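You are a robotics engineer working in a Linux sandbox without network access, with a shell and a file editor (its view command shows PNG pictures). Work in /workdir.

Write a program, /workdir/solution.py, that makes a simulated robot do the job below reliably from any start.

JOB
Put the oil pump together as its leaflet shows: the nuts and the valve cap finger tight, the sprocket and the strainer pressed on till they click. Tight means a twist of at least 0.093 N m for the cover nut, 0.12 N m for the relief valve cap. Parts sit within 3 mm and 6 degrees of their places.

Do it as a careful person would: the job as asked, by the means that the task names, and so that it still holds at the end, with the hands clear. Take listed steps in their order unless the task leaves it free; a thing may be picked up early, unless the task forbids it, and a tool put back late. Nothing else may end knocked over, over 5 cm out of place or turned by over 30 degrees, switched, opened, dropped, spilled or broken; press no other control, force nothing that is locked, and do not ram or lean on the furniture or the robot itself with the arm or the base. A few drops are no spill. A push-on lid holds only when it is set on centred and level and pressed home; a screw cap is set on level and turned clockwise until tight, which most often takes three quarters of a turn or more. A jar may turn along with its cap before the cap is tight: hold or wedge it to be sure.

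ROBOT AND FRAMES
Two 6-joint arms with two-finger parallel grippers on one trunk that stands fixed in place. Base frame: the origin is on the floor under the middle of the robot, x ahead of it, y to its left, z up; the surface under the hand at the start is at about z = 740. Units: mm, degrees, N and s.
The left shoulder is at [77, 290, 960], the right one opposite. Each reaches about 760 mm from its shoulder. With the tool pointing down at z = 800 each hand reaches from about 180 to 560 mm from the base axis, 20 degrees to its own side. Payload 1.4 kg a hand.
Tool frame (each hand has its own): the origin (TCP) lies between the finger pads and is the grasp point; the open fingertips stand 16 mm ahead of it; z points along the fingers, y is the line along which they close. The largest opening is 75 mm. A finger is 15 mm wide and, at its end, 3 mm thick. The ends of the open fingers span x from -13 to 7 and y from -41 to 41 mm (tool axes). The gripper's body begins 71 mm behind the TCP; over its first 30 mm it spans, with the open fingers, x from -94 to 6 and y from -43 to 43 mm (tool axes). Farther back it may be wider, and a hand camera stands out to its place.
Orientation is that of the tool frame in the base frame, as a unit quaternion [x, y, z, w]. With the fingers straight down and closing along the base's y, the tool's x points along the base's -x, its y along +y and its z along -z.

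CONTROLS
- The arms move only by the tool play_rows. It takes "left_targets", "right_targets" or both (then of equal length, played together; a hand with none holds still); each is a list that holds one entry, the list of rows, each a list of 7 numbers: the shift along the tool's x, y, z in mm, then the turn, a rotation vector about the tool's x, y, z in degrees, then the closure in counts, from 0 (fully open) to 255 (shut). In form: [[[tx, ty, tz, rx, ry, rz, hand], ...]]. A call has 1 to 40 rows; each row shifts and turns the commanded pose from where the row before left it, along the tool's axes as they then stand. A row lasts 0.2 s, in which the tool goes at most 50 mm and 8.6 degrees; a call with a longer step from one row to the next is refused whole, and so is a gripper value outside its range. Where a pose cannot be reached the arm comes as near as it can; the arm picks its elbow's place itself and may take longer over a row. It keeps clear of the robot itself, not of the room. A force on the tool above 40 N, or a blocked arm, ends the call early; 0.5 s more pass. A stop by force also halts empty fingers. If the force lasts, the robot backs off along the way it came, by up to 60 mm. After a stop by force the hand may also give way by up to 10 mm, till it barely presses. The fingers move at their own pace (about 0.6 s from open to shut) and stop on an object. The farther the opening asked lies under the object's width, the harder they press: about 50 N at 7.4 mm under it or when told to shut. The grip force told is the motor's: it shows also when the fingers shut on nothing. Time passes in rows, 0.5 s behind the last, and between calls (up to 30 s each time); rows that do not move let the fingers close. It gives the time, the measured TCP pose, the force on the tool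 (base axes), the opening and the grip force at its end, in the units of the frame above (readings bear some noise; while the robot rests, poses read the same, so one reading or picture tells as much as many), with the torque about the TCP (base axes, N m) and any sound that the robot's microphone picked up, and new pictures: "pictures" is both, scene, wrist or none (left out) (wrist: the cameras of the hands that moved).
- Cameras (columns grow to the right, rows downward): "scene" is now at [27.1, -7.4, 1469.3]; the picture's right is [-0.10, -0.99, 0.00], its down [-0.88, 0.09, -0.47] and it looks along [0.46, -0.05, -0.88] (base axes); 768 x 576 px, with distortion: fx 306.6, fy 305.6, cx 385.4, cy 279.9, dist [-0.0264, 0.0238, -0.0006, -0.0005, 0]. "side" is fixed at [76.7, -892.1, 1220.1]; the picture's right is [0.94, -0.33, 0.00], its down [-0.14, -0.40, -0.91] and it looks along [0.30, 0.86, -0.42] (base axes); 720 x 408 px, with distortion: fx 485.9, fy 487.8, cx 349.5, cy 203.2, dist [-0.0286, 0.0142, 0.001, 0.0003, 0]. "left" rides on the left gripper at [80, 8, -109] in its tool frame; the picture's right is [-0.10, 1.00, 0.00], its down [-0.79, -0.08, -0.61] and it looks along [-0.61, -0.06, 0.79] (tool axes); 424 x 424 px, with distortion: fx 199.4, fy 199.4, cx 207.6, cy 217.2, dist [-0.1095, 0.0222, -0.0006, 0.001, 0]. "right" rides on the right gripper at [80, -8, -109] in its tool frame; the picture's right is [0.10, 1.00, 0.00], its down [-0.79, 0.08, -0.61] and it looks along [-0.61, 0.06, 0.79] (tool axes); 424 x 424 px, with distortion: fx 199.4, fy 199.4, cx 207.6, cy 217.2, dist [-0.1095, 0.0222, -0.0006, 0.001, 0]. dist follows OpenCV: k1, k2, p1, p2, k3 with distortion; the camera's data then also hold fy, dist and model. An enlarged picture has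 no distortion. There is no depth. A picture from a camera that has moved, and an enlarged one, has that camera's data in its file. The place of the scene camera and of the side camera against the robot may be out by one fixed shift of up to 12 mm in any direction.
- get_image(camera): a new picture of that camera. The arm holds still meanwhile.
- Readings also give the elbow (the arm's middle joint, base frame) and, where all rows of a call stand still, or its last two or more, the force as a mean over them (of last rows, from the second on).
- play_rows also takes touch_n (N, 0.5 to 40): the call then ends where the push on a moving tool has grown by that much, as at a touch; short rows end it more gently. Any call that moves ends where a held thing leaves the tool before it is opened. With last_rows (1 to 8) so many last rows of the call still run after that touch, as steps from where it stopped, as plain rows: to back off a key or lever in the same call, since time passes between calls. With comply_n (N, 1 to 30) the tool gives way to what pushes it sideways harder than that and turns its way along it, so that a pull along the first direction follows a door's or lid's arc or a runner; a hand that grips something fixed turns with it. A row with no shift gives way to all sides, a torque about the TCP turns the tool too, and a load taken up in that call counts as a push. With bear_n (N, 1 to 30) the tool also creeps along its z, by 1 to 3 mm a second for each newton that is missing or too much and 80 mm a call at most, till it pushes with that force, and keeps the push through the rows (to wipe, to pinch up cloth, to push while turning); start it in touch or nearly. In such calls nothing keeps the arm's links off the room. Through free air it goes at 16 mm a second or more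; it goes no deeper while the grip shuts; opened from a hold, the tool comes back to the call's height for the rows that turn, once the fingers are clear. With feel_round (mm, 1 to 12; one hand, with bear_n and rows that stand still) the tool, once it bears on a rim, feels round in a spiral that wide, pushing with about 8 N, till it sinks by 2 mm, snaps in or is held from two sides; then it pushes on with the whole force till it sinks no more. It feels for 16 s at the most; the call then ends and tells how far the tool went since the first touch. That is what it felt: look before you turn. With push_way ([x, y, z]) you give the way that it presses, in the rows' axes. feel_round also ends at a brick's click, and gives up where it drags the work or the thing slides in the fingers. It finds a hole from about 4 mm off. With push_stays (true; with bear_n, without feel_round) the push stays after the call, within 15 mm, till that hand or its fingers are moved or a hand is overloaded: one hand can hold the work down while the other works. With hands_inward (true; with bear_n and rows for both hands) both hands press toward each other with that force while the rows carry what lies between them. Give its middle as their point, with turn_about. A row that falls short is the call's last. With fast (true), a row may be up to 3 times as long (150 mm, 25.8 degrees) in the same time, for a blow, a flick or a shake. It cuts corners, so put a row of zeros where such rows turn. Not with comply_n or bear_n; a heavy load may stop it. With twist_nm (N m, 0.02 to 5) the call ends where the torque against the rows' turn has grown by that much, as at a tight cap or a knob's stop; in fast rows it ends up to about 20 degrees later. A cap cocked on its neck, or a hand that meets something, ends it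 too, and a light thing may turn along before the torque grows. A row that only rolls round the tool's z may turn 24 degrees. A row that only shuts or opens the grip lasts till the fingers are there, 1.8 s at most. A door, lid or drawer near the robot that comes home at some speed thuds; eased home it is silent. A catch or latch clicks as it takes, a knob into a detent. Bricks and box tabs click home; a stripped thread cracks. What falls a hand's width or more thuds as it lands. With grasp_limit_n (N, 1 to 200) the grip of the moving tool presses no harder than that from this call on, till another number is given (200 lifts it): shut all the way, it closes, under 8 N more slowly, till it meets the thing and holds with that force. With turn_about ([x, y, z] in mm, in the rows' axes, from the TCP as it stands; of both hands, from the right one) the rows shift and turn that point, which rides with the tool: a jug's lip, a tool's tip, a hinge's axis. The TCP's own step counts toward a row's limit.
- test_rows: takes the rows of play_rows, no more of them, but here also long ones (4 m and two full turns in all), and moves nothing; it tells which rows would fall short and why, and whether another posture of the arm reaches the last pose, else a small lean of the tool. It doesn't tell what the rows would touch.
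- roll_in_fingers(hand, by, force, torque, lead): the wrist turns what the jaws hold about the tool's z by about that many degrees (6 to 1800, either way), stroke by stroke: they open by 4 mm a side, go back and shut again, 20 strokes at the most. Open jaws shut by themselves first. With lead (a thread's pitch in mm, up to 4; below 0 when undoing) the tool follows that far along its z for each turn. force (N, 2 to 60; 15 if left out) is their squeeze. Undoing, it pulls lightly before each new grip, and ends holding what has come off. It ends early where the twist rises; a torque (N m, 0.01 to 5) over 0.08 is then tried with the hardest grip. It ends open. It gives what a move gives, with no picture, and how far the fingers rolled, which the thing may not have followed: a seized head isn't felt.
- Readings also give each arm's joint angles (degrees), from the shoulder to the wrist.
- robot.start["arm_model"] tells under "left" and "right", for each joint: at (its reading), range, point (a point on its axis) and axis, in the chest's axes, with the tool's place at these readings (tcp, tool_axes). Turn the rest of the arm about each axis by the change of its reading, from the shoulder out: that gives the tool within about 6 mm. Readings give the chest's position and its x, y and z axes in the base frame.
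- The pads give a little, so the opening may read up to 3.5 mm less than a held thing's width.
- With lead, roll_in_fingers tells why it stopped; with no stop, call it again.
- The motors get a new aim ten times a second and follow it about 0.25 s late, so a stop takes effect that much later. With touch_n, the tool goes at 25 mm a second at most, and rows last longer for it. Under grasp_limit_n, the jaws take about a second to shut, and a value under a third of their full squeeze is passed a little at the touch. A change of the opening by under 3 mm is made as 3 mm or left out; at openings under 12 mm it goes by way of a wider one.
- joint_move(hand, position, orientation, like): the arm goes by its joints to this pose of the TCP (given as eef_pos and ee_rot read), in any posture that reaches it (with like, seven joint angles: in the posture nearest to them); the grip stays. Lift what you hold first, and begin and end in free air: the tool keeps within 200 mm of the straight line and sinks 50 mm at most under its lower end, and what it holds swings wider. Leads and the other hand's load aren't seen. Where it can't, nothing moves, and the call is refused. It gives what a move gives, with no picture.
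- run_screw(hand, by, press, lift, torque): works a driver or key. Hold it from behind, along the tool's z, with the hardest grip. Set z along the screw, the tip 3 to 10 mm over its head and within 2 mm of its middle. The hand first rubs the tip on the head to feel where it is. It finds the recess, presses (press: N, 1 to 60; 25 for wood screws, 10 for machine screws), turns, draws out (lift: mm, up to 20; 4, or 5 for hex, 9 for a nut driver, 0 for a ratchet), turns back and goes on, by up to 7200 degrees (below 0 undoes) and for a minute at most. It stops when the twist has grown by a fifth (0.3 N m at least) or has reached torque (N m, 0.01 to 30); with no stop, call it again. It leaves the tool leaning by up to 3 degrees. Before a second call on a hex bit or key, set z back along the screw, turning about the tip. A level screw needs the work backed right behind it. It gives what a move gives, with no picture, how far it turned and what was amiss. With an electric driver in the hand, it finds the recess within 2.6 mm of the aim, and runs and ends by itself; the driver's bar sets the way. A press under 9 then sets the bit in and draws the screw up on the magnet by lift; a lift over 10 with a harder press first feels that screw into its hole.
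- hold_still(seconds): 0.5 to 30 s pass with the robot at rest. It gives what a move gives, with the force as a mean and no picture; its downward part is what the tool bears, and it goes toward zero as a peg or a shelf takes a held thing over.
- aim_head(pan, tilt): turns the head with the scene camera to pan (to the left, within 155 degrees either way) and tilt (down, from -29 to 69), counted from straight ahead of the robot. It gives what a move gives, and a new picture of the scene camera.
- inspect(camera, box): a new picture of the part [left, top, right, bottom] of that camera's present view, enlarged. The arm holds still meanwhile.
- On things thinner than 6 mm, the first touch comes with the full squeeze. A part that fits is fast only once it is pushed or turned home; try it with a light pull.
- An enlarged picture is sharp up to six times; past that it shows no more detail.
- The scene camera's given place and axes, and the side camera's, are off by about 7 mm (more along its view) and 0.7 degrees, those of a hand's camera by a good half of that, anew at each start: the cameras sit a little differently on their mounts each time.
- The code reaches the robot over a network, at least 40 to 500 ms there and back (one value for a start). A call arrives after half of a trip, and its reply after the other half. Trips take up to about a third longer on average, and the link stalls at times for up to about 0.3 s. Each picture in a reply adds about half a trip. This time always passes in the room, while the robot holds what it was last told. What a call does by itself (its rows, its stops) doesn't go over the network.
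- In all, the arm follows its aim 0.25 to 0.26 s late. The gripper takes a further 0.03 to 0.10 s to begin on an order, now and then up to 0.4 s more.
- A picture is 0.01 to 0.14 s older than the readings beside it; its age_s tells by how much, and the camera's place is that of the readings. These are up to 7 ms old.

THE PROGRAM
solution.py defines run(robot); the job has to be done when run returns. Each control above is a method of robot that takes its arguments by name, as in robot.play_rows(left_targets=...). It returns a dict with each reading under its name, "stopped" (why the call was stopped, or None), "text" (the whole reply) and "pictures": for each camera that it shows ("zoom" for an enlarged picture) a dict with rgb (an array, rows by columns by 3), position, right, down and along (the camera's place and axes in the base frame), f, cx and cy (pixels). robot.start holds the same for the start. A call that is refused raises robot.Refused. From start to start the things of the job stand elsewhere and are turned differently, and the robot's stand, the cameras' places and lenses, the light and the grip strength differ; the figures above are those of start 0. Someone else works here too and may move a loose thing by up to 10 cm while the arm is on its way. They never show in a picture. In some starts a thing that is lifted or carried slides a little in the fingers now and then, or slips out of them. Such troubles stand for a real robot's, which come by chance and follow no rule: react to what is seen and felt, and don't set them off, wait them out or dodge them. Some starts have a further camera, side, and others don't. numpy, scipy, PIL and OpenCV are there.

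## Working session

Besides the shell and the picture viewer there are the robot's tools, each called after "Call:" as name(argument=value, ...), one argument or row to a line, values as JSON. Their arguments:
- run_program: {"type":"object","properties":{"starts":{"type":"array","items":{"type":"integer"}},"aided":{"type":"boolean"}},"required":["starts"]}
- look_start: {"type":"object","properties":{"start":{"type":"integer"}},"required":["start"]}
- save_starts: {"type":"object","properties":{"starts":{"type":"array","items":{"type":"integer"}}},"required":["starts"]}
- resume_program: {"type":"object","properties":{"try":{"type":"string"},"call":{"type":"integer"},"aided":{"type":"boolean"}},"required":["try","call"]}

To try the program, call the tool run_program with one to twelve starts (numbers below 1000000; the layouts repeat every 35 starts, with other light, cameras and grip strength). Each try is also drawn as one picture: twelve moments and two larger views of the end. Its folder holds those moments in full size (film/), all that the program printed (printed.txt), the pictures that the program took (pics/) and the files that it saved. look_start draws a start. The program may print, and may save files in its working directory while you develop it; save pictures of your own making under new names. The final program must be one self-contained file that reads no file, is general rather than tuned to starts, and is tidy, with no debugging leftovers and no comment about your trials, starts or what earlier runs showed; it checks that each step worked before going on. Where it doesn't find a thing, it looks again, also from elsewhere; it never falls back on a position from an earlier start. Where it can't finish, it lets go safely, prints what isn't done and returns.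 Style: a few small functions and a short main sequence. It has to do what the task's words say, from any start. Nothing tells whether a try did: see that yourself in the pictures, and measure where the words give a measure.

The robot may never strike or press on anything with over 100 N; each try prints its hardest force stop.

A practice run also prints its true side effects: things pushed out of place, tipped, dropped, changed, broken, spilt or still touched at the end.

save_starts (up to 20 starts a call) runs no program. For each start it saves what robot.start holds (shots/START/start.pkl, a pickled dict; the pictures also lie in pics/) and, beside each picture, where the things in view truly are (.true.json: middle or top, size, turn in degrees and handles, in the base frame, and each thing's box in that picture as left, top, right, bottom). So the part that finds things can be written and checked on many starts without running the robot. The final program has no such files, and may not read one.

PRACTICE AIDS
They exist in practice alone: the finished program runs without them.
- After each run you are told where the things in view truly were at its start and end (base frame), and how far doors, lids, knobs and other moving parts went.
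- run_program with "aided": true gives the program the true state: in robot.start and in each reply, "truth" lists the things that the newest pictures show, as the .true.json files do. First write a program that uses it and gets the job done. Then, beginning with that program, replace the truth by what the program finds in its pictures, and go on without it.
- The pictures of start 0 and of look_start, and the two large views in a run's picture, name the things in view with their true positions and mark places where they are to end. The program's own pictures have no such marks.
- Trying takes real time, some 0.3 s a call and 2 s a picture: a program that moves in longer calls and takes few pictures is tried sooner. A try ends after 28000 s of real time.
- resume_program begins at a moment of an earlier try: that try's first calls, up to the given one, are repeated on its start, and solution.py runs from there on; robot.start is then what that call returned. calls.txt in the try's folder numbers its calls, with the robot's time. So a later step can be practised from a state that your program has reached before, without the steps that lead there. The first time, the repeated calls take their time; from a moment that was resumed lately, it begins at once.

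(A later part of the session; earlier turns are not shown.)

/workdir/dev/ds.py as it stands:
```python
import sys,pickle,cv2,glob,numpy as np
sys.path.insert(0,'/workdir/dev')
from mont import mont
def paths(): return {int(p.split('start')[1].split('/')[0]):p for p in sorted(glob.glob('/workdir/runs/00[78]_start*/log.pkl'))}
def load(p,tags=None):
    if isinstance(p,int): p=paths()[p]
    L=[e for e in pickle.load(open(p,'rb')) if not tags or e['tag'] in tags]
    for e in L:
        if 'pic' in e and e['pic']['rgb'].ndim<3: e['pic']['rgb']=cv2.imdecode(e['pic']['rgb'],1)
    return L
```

```bash
cd /workdir; cat dev/cal10.py; cat dev/cal8.py | head -80; cat dev/geo2.py | head -60
```

```text
from cal9 import *
Mt={}
for s,D in O.items():
  for h,side in(('left',1),('right',-1)):
    obs=[o for o in D['obs'] if o['hand']==h and o['sc']>.48];F=frame((60,300*side,960))
    def res(z):
        B=D['B']@frame((*z[6:8],0),(0,0,z[8]))
        return np.r_[np.ravel([twist(frame((0,0,-45))@inv(B)@F@mE(o['q'],z[9:])@frame(z[:3])@MOUNT(side)@frame((0,0,0),z[3:6])@o['X']@frame((0,0,45)))/[.6,.6,.6,.15,.15,.15] for o in obs]),z/np.r_[[3.5]*3,[.3]*3,[.3]*3,10,5,3,[2.5]*6,[3]*2]]
    f=least_squares(res,np.zeros(20),max_nfev=25,loss='cauchy',f_scale=2)
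    Mt[s,h]=frame(f.x[:3])@MOUNT(side)@frame((0,0,0),f.x[3:6]);print(s,h,np.round(f.x[:6],1),np.round(f.x[9:],1),np.round(norm(f.fun[:6*len(obs)].reshape(-1,6)[:,:3],axis=1)*.6,1))
pickle.dump(Mt,open('mounts.pkl','wb'))
F=pickle.load(open('fing.pkl','rb'));ims=[]
# back-project each picture onto the pad's plane and average
for sg in (1,-1):
    X,Z=np.meshgrid(np.arange(-40,20,.125),np.arange(-30,30,.125));acc=0
    for e in F:
        v=View(e['pic'],Mt[e['start'],e['hand']]);px=v.pixels(np.stack([X,X*0+sg*37.5,Z],-1)).astype(np.float32)
        acc=acc+cv2.remap(np.log(v.rgb.astype(np.float32)+20),px,None,cv2.INTER_LINEAR,borderMode=cv2.BORDER_REPLICATE)
    im=cv2.normalize(acc,None,0,255,cv2.NORM_MINMAX).astype(np.uint8)
    for k in range(0,480,80): im[k,::4]=(255,0,0);im[::4,k]=(255,0,0)
    ims.append(im)
mont(ims,2,'v.png')
from cal6 import *
import cal7
from cal7 import run
np.set_printoptions(linewidth=200,suppress=True)
def chain(o,x,side):
    ex=x['flex']*o['g']+x['play']*o['d']
    q=o['q']+x['off']+ex
    T=forward(q+x['offr']+x['flexr']*o['g']);T[:3,3]=forward(q+x['offp'])[:3,3]
    T=frame((60,300*side,960))@frame(x['base'])@T@frame((0,0,0),x['toolr']);T[:3,:3]=frame((0,0,0),x['baser'])[:3,:3]@T[:3,:3]
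    X=o['X'].copy();c=apply(X,(0,0,45));X[2,3]+=c[2]*x['foc'][0]/100
    return T@frame(x['mt'],x['mr'])@MOUNT(side)@X
G=dict(off=6,offr=6,offp=6,mt=3,mr=3,flex=6,flexr=6,play=6,base=3,baser=3,toolr=3,foc=1)
A=[]
for s,D in O.items():
    for i,h in enumerate(('left','right')):
        obs=[o for o in D['obs'] if o['hand']==h and o['sc']>.48];x0={k:np.zeros(n) for k,n in G.items()}
        for o in obs: o['g']=grav(o['q']);o['d']=np.tanh((o['cmd']-o['q'])/.2)
        def res(x,b=np.zeros(3)): return np.ravel([twist(frame((0,0,-45))@inv(D['B']@frame((*b[:2],0),(0,0,b[2])))@chain(o,x,1-2*i)@frame((0,0,45))) for o in obs])
        f=least_squares(lambda z:np.r_[res({**x0,'offr':z[:6],'offp':z[6:12],'mt':z[12:]})*np.tile([1,1,1,4,4,4],len(obs)),z/3],np.zeros(15),max_nfev=6)
        x0['offr'],x0['offp'],x0['mt']=f.x[:6],f.x[6:12],f.x[12:]
        r=res(x0);J={}
        for k,n in G.items(): J[k]=np.stack([(res({**x0,k:x0[k]+.01*e})-r)/.01 for e in np.eye(n)],1)
        J['b']=np.stack([(res(x0,.01*e)-r)/.01 for e in np.eye(3)],1)
        A.append(dict(s=s,h=h,r=r-sum(J[k]@x0[k] for k in ('offr','offp','mt')),J=J,obs=obs))
pickle.dump(A,open('cal8.pkl','wb'));cal7.A=A
run(['off','mt','mr']);run(['offr','offp','mt','mr']);run(['off','offr','mt','mr']);run(['off','toolr','mt','mr']);run(['off','offr','offp','toolr','baser','base','mt','mr','flex','flexr','play','foc'])
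from lib import *
from ds import *
import time
def MOUNT(side): return frame((80.1,7.85*side,-109.2),Rotation.from_matrix(np.c_[(-.0976*side,.9952,0),(-.787,-.0772*side,-.612),(-.609,-.0597*side,.791)]).as_matrix())
def wview(e):
    side=1 if e['hand']=='left' else -1
    return View(e['pic'],frame((60,300*side,960))@forward(e['q'])@MOUNT(side))
def draw(v,items,up=2,crop=None):
    im=cv2.resize(v.rgb,None,fx=up,fy=up,interpolation=cv2.INTER_CUBIC);allp=[]
    for k,(s,T) in enumerate(items):
        _,px,n=v.trace(s,T,3000);allp.append(px)
        for p in px: cv2.circle(im,tuple(int(round(c)) for c in ((p+.5)*up-.5)*8),5,[(0,255,0),(255,0,255),(0,255,255),(255,255,0)][k%4],-1,cv2.LINE_AA,3)
    if crop:
        p=np.vstack(allp)*up
        if len(p):
            c=(p.min(0)+p.max(0))/2;h=max(np.ptp(p,axis=0))*crop/2
            im=cv2.getRectSubPix(im,(int(2*h),int(2*h)),tuple(map(float,c)))
    return im
def gearw(p): return toothed(8,[(p['r0'],p['w0']),(p['r1'],p['w1']),(p['r2'],p['w2'])])
M={}
M['idler gear']=(lambda p:Shape([Prism(0,p['h'],gearw(p),holes=[disc(p['rb'])],mouth=p['cb'])]),dict(r0=11.5,w0=2.6,r1=16,w1=2.6,r2=20,w2=.8,h=25,rb=5,cb=1.5),['h'],45)
M['drive gear']=(lambda p:Shape([Prism(0,p['z0'],disc(p['rs']),top=None,foot=p['cs']),Prism(p['z0'],p['z1'],gearw(p)),Prism(p['z1'],p['h'],disc(p['r']),top=p['c'])]),dict(r0=10.5,w0=2.45,r1=16,w1=2.7,r2=19.8,w2=.9,z0=10.5,z1=35.5,h=84,rs=5.9,cs=1.2,r=6,c=1.8),['r2','r1'],45)
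M['drive sprocket']=(lambda p:Shape([Prism(0,p['t'],toothed(18,[(p['r0'],p['w0']),(26,p['w1'])])),Prism(p['t'],p['z1'],disc(p['r']),top=None),Prism(p['z1'],p['h'],disc(p['r']),top=p['c'])]),dict(t=5,r0=21.8,w0=2.8,w1=.7,r=11.5,z1=16,h=19,c=1.8),[],20)
M['cover nut']=(lambda p:Shape([Prism(0,p['t'],disc(8)),Prism(p['t'],p['h'],hexagon(p['af']),holes=[disc(p['rb'])])],step=.8),dict(t=1.5,h=13,af=13,rb=4.1),[],60)
M['relief plunger']=(lambda p:Shape([Prism(0,22,disc(p['r']),top=p['c'])],step=.8),dict(r=7.9,c=.3),[],0)
M['relief valve cap']=(lambda p:Shape([Prism(0,p['z0'],disc(p['rs']),top=None),Prism(p['z0'],p['z1'],disc(13.5)),Prism(p['z1'],p['h'],hexagon(p['af']))],step=1),dict(z0=6,rs=7.9,z1=8.5,h=19,af=22),[],60)
M['pump cover']=(lambda p:Shape([Prism(0,p['t'],oblong(116,84,p['rc']),holes=[disc(p['rh'],p['x0'],0),disc(p['rh'],p['x1'],p['y1']),disc(p['rh'],p['x1'],-p['y1'])]),Prism(p['t'],p['h'],disc(p['r'],p['bx']),holes=[disc(p['rb'],p['bx'])])],step=2),dict(t=8,rc=10,rh=4.5,x0=47,x1=-46,y1=30,h=30,r=13,bx=-16,rb=6.3),[],360)
M['pickup strainer']=(lambda p:Shape([Prism(0,p['z0'],disc(p['r']),foot=p['c']),Prism(p['z0'],p['z1'],disc(p['r']),foot=None),Prism(p['z1'],p['z2'],disc(p['r'])),Prism(p['z3'],p['h'],disc(24,n=36),top=p['c2'])]),dict(r=8.8,c=1.2,z0=7,z1=10,z2=50,z3=56,h=68,c2=2),[],0)
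M['relief spring']=(lambda p:Shape([Prism(0,p['h'],disc(7),holes=[disc(p['ri'])])],step=1),dict(h=26,ri=4.9),[],0)
M['cover nut']=(lambda p:Shape([Prism(0,p['t'],disc(8),top=p['c']),Prism(p['t'],p['h'],hexagon(p['af']),holes=[disc(p['rb'])])],step=.8),dict(t=2,c=.5,h=12.4,af=12,rb=3.9),[],60)
M['relief plunger']=(lambda p:Shape([Prism(0,22,disc(p['r']),top=p['c'],foot=p['c2'])],step=.8),dict(r=8,c=.6,c2=.8),[],0)
M['relief valve cap']=(lambda p:Shape([Prism(0,p['z0'],disc(p['rs']),top=None),Prism(p['z0'],p['z1'],disc(13.5)),Prism(p['z1'],p['h'],hexagon(p['af']),top=p['c'])],step=1),dict(z0=6.5,rs=7.8,z1=8.5,h=19.3,af=22,c=1),[],60)
def init(name,e,shape):
    t=e['thing'];v=wview(e);h=t['size'][2];per=M[name][3]
    T=frame(t['centre'])@spin(2,t['yaw'])
    G=[T@spin(2,a)@frame((0,0,-h/2)) for a in (np.arange(0,per,per/8) if 0<per<360 else [0])]
    if t['tilt']: G=[frame(t['centre'])@spin(2,az)@spin(1,t['tilt'])@spin(2,a)@frame((0,0,-h/2)) for az in range(0,360,15) for a in (np.arange(0,per,per/4) if 0<per<360 else [0])]
    G=[g if k==1 else frame((v.eye-t['centre'])*(1-k))@g for g in G for k in (.94,1,1.06)]
    return (v,*v.locate(shape,G,45,(15,15,15,6,6,10),level=False,keep=5))
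def refine(make,p,fixed,obs,its=8,reach=2.0):
    keys=[k for k in p if k not in fixed]
    for it in range(its):
        s=make(p);H=np.zeros((len(keys),)*2);g=np.zeros(len(keys));sc=[]
        alt=[]
        for k in keys:
            s2=make({**p,k:p[k]+1e-4});alt.append((s2.points-s.points)/1e-4 if len(s2.points)==len(s.points) else np.zeros_like(s.points))
        for o in obs:
            v=o[0];o[1],o[2]=v.fit(s,o[2],(15,15,15,6,6,10),reach=2.5);T=o[2];sc.append(o[1])
            k=s.seen(T,v.eye);P=apply(T,s.points[k]);px=v.pixels(P);k=k[v.inside(px)];P=apply(T,s.points[k]);px=v.pixels(P)
            al=v.pixels(P+.1*s.tangents[k]@T[:3,:3].T)-px;n=unit(al[:,::-1]*(1,-1)+1e-12)
            off,st=v.edges_near(px,n,reach*(1.5 if it<its//2 else 1))
            J=np.stack([((v.pixels(P+.01*d[k]@T[:3,:3].T)-px)*n).sum(1)/.01 for d in alt],1)
            c=apply(T,s.middle)
            K=np.stack([((v.pixels(apply(frame(c)@frame(.01*x[:3],.01*x[3:])@frame(-c),P))-px)*n).sum(1)/.01 for x in np.eye(6)],1)
            w=st/(1+(off/(1.5 if it<its//2 else .8))**2)**1.5
            KK=K.T*w@K+np.diag(1/np.array([15,15,15,6,6,10.])**2);KJ=K.T*w@J
            H+=J.T*w@J-KJ.T@np.linalg.solve(KK,KJ);g+=J.T@(w*off)-KJ.T@np.linalg.solve(KK,K.T@(w*off))
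        d=np.linalg.solve(H+np.eye(len(keys))*3,g)
        for k,x in zip(keys,d): p[k]+=float(np.clip(1.3*x,-.7,.7))
    sd=np.sqrt(np.diag(np.linalg.inv(H+np.eye(len(keys))*.1)))
```

View /workdir/start0/pics/000_scene.png

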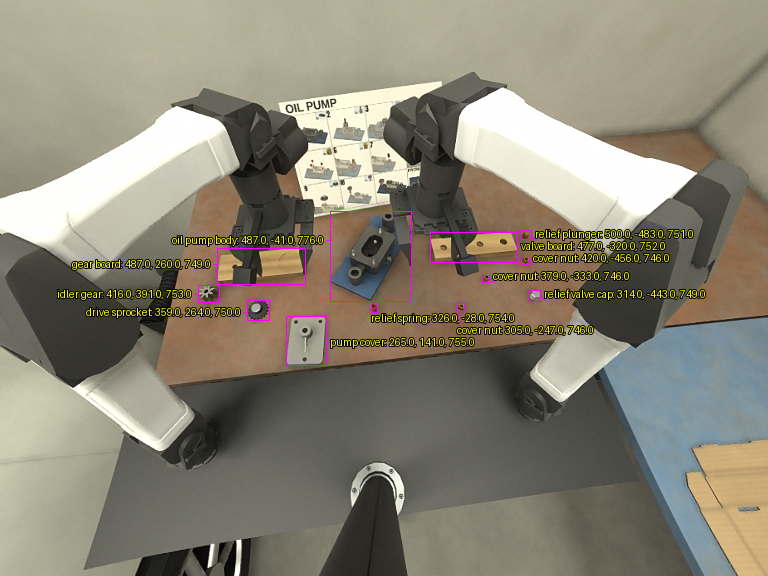

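View /workdir/start0/pics/000_side.png

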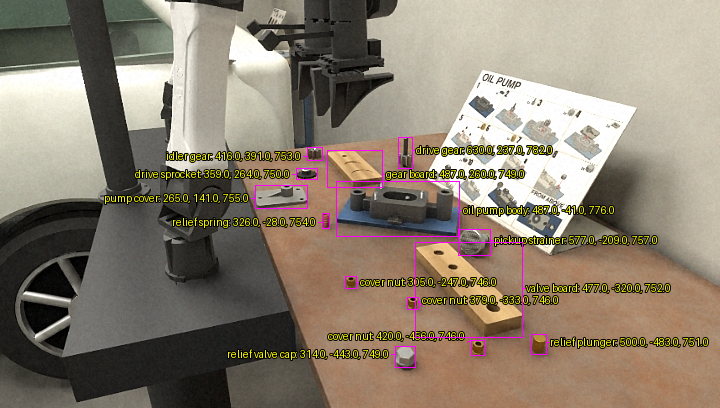

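```bash
cd /workdir; export OPENBLAS_NUM_THREADS=1; cat > dev/t.py <<'E'
import pickle,json,glob,numpy as np,collections
s=pickle.load(open('/workdir/shots/3/start.pkl','rb'))
print({k:v for k,v in s.items() if k not in('pictures','text','arm_model','truth')})
print({k:v for k,v in s['pictures']['left'].items() if k!='rgb'})
names=collections.Counter()
for n in range(35):
    T={}
    for f in glob.glob(f'/workdir/shots/{n}/pics/*.true.json'):
        d=json.load(open(f));d=d if isinstance(d,list) else d.get('things',d)
        for t in d: T[(t['name'],*t.get('centre',t.get('top',[])))]=t
    for t in T.values(): names[t['name']]+=1
    L=[t for t in T.values() if 'leaflet' in t['name']][0];B=[t for t in T.values() if 'body' in t['name']][0]
    c=np.array(L['centre'][:2]);a=np.radians(L['yaw']);R=np.array([[np.cos(a),-np.sin(a)],[np.sin(a),np.cos(a)]])
    near=[(t['name'][-8:],*np.round((np.array(t['centre'][:2])-c)@R).astype(int).tolist()) for t in T.values() if 'size' in t and t is not L]
    near=[x for x in near if abs(x[1])<300 and abs(x[2])<230]
    print(n,'B',np.round(B['centre'][:2]).astype(int),round(B['yaw']),'L',np.round(L['centre']).astype(int),round(L['yaw']),near)
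print(names,L)
E
python3 dev/t.py
```

```text
{'stopped': None, 'time_s': 0.0, 'left_eef_pos': [263.5, 335.5, 1030.3], 'left_ee_rot': [0.004, 1.0, 0.001, -0.003], 'left_force': [0.0, -0.8, -0.6], 'left_wrist_torque': [0.01, -0.01, 0.03], 'left_grip_width': 75.1, 'left_grasp_force': 0.1, 'left_joint angles': [-8.0, -3.6, 0.0, 96.6, 87.3, 90.2, -8.4], 'left_elbow': [64.1, 299.9, 1222.9], 'right_eef_pos': [314.9, -347.0, 966.8], 'right_ee_rot': [0.001, 1.0, -0.003, -0.004], 'right_force': [0.4, 0.3, -0.6], 'right_wrist_torque': [-0.04, 0.01, 0.0], 'right_grip_width': 75.1, 'right_grasp_force': 0.1, 'right_joint angles': [-8.7, 7.1, 0.0, 100.2, 73.1, 90.4, -8.6], 'right_elbow': [111.9, -307.9, 1222.0], 'chest position': [-0.0, -0.0, 960.0], 'chest axes': [[1.0, 0.0, 0.0], [0.0, 1.0, 0.0], [0.0, 0.0, 1.0]], 'head pan, tilt': [3.0, 64.5]}
{'position': array([ 183.3,  344. , 1140.9]), 'right': array([1.061e-01, 9.944e-01, 8.000e-04]), 'down': array([ 0.7913, -0.0849,  0.6055]), 'along': array([ 0.6021, -0.0636, -0.7959]), 'f': 199.4, 'cx': 207.6, 'cy': 217.2, 'fy': 199.4, 'dist': array([-0.1095,  0.0222, -0.0006,  0.001 ,  0.    ]), 'model': 'radial', 'age_s': 0.04}Traceback (most recent call last):
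  File "/workdir/dev/t.py", line 12, in <module>
    L=[t for t in T.values() if 'leaflet' in t['name']][0];B=[t for t in T.values() if 'body' in t['name']][0]
      ~~~~~~~~~~~~~~~~~~~~~~~~~~~~~~~~~~~~~~~~~~~~~~~~~^^^
IndexError: list index out of range
```

```bash
cd /workdir; export OPENBLAS_NUM_THREADS=1; ls shots/0 shots/0/pics; head -c 600 shots/0/pics/*scene.true.json; cat dev/lay.py | head -30
```

```text
shots/0:
pics
start.pkl

shots/0/pics:
000_left.json
000_left.png
000_left.true.json
000_right.json
000_right.png
000_right.true.json
000_scene.json
000_scene.png
000_scene.true.json
000_side.json
000_side.png
000_side.true.json
{"time_s": 0.0, "things": [{"name": "oil pump body", "centre": [487.0, -41.0, 776.0], "size": [250.0, 120.0, 72.0], "yaw": -34.0, "tilt": 0, "foot_top_z": [740.0, 812.0], "box": [330, 211, 411, 301]}, {"name": "drive gear", "centre": [630.0, 237.0, 782.0], "size": [40.0, 40.0, 83.0], "yaw": 123.0, "tilt": 0, "foot_top_z": [740.0, 823.0]}, {"name": "idler gear", "centre": [416.0, 391.0, 753.0], "size": [40.0, 40.0, 25.0], "yaw": -116.0, "tilt": 0, "foot_top_z": [740.0, 765.0], "box": [198, 285, 219, 302]}, {"name": "pump cover", "centre": [265.0, 141.0, 755.0], "size": [116.0, 84.0, 30.0], "yawimport json,glob,pickle
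NAMES=['oil pump body','drive gear','idler gear','pump cover','relief plunger','relief spring','cover nut','drive sprocket','relief valve cap','pickup strainer','gear board','valve board']
for s in range(11,35):
    t=json.load(open(f'shots/{s}/pics/000_scene.true.json'))['things']
    st=pickle.load(open(f'shots/{s}/start.pkl','rb'))
    print('==',s,len(st['pictures']), [x['name'] for x in t if x['name'] not in NAMES])
    t=[x for x in t if x['name'] in NAMES]
    print('  '+'; '.join(f"{x['name'].split()[-1] if x['name'].split()[-1] not in('gear','board') else x['name'][0]+x['name'].split()[-1]} {','.join(str(int(v)) for v in x['centre'])}"+(f" y{x['yaw']:.0f}" if x['name'] in ('oil pump body','pickup strainer') else '')+(f" T{x['tilt']}" if x['tilt'] else '') for x in t))
```

```bash
cd /workdir; export OPENBLAS_NUM_THREADS=1; cat > dev/t.py <<'E'
import pickle,json,glob,numpy as np,collections
names=collections.Counter()
for n in range(35):
    T={}
    for f in glob.glob(f'/workdir/shots/{n}/pics/*.true.json'):
        for t in json.load(open(f))['things']: T[(t['name'],*t['centre'])]=t
    for t in T.values(): names[t['name']]+=1
    L=[t for t in T.values() if 'leaflet' in t['name']];B=[t for t in T.values() if 'body' in t['name']][0]
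    if not L: print(n,'B',B['centre'][:2],B['yaw'],'no leaflet');continue
    L=L[0];LL=L
    c=np.array(L['centre'][:2]);a=np.radians(L['yaw']);R=np.array([[np.cos(a),-np.sin(a)],[np.sin(a),np.cos(a)]])
    near=[(t['name'][-8:],*np.round((np.array(t['centre'][:2])-c)@R).astype(int).tolist()) for t in T.values() if 'size' in t and t is not L]
    near=[x for x in near if abs(x[1])<300 and abs(x[2])<230]
    print(n,'B',np.round(B['centre'][:2]).astype(int),round(B['yaw']),'L',np.round(L['centre']).astype(int),round(L['yaw']),near)
print(names,LL)
E
python3 dev/t.py
```

```text
0 B [487.0, -41.0] -34.0 no leaflet
1 B [484 -22] -88 L [741 -58 873] -93 [('sprocket', -277, -221)]
2 B [552.0, 43.0] -84.0 no leaflet
3 B [288.0, 322.0] -78.0 no leaflet
4 B [525.0, -72.0] 3.0 no leaflet
5 B [453.0, 38.0] -11.0 no leaflet
6 B [459.0, 90.0] -90.0 no leaflet
7 B [513.0, -39.0] 16.0 no leaflet
8 B [402.0, 15.0] -159.0 no leaflet
9 B [384 -52] 174 L [ 711 -178  873] -94 [('sprocket', -240, -197), ('alve cap', 106, -147), ('ve board', 143, -204)]
10 B [536.0, -79.0] 0.0 no leaflet
11 B [543.0, 48.0] 91.0 no leaflet
12 B [401.0, -53.0] 89.0 no leaflet
13 B [340.0, 59.0] 44.0 no leaflet
14 B [545.0, 92.0] -79.0 no leaflet
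15 B [546  66] -88 L [764 155 873] -85 [('ump body', 70, -225), ('ler gear', -204, -187)]
16 B [514.0, -159.0] -4.0 no leaflet
17 B [430.0, -66.0] -92.0 no leaflet
18 B [546.0, 57.0] -72.0 no leaflet
19 B [431.0, -23.0] -88.0 no leaflet
20 B [457.0, -142.0] -178.0 no leaflet
21 B [434.0, 40.0] -159.0 no leaflet
22 B [466.0, 77.0] -89.0 no leaflet
23 B [360.0, 4.0] -101.0 no leaflet
24 B [473.0, 7.0] 167.0 no leaflet
25 B [384.0, -61.0] -174.0 no leaflet
26 B [ 348 -318] -47 L [ 537 -653  873] -137 [('sprocket', -99, -181)]
27 B [401 133] 0 L [691 136 873] -97 [('ler gear', -169, -188), ('strainer', 143, -169)]
28 B [491.0, -49.0] -93.0 no leaflet
29 B [452.0, -24.0] -85.0 no leaflet
30 B [411.0, -63.0] 85.0 no leaflet
31 B [298.0, -135.0] -96.0 no leaflet
32 B [460.0, 36.0] -90.0 no leaflet
33 B [350.0, 1.0] 176.0 no leaflet
34 B [393.0, 6.0] -91.0 no leaflet
Counter({'cover nut': 105, 'oil pump body': 35, 'drive gear': 35, 'idler gear': 35, 'pump cover': 35, 'relief plunger': 35, 'relief spring': 35, 'drive sprocket': 35, 'relief valve cap': 35, 'pickup strainer': 35, 'gear board': 35, 'valve board': 34, 'oil pump leaflet': 5, 'brake pad box right front ear': 5, 'brake pad box inner wall': 2}) {'name': 'oil pump leaflet', 'centre': [691.0, 136.0, 873.0], 'size': [420.0, 193.0, 265.0], 'yaw': -97.0, 'tilt': 0, 'foot_top_z': [740.0, 1005.0], 'box': [60, 239, 270, 390]}
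```

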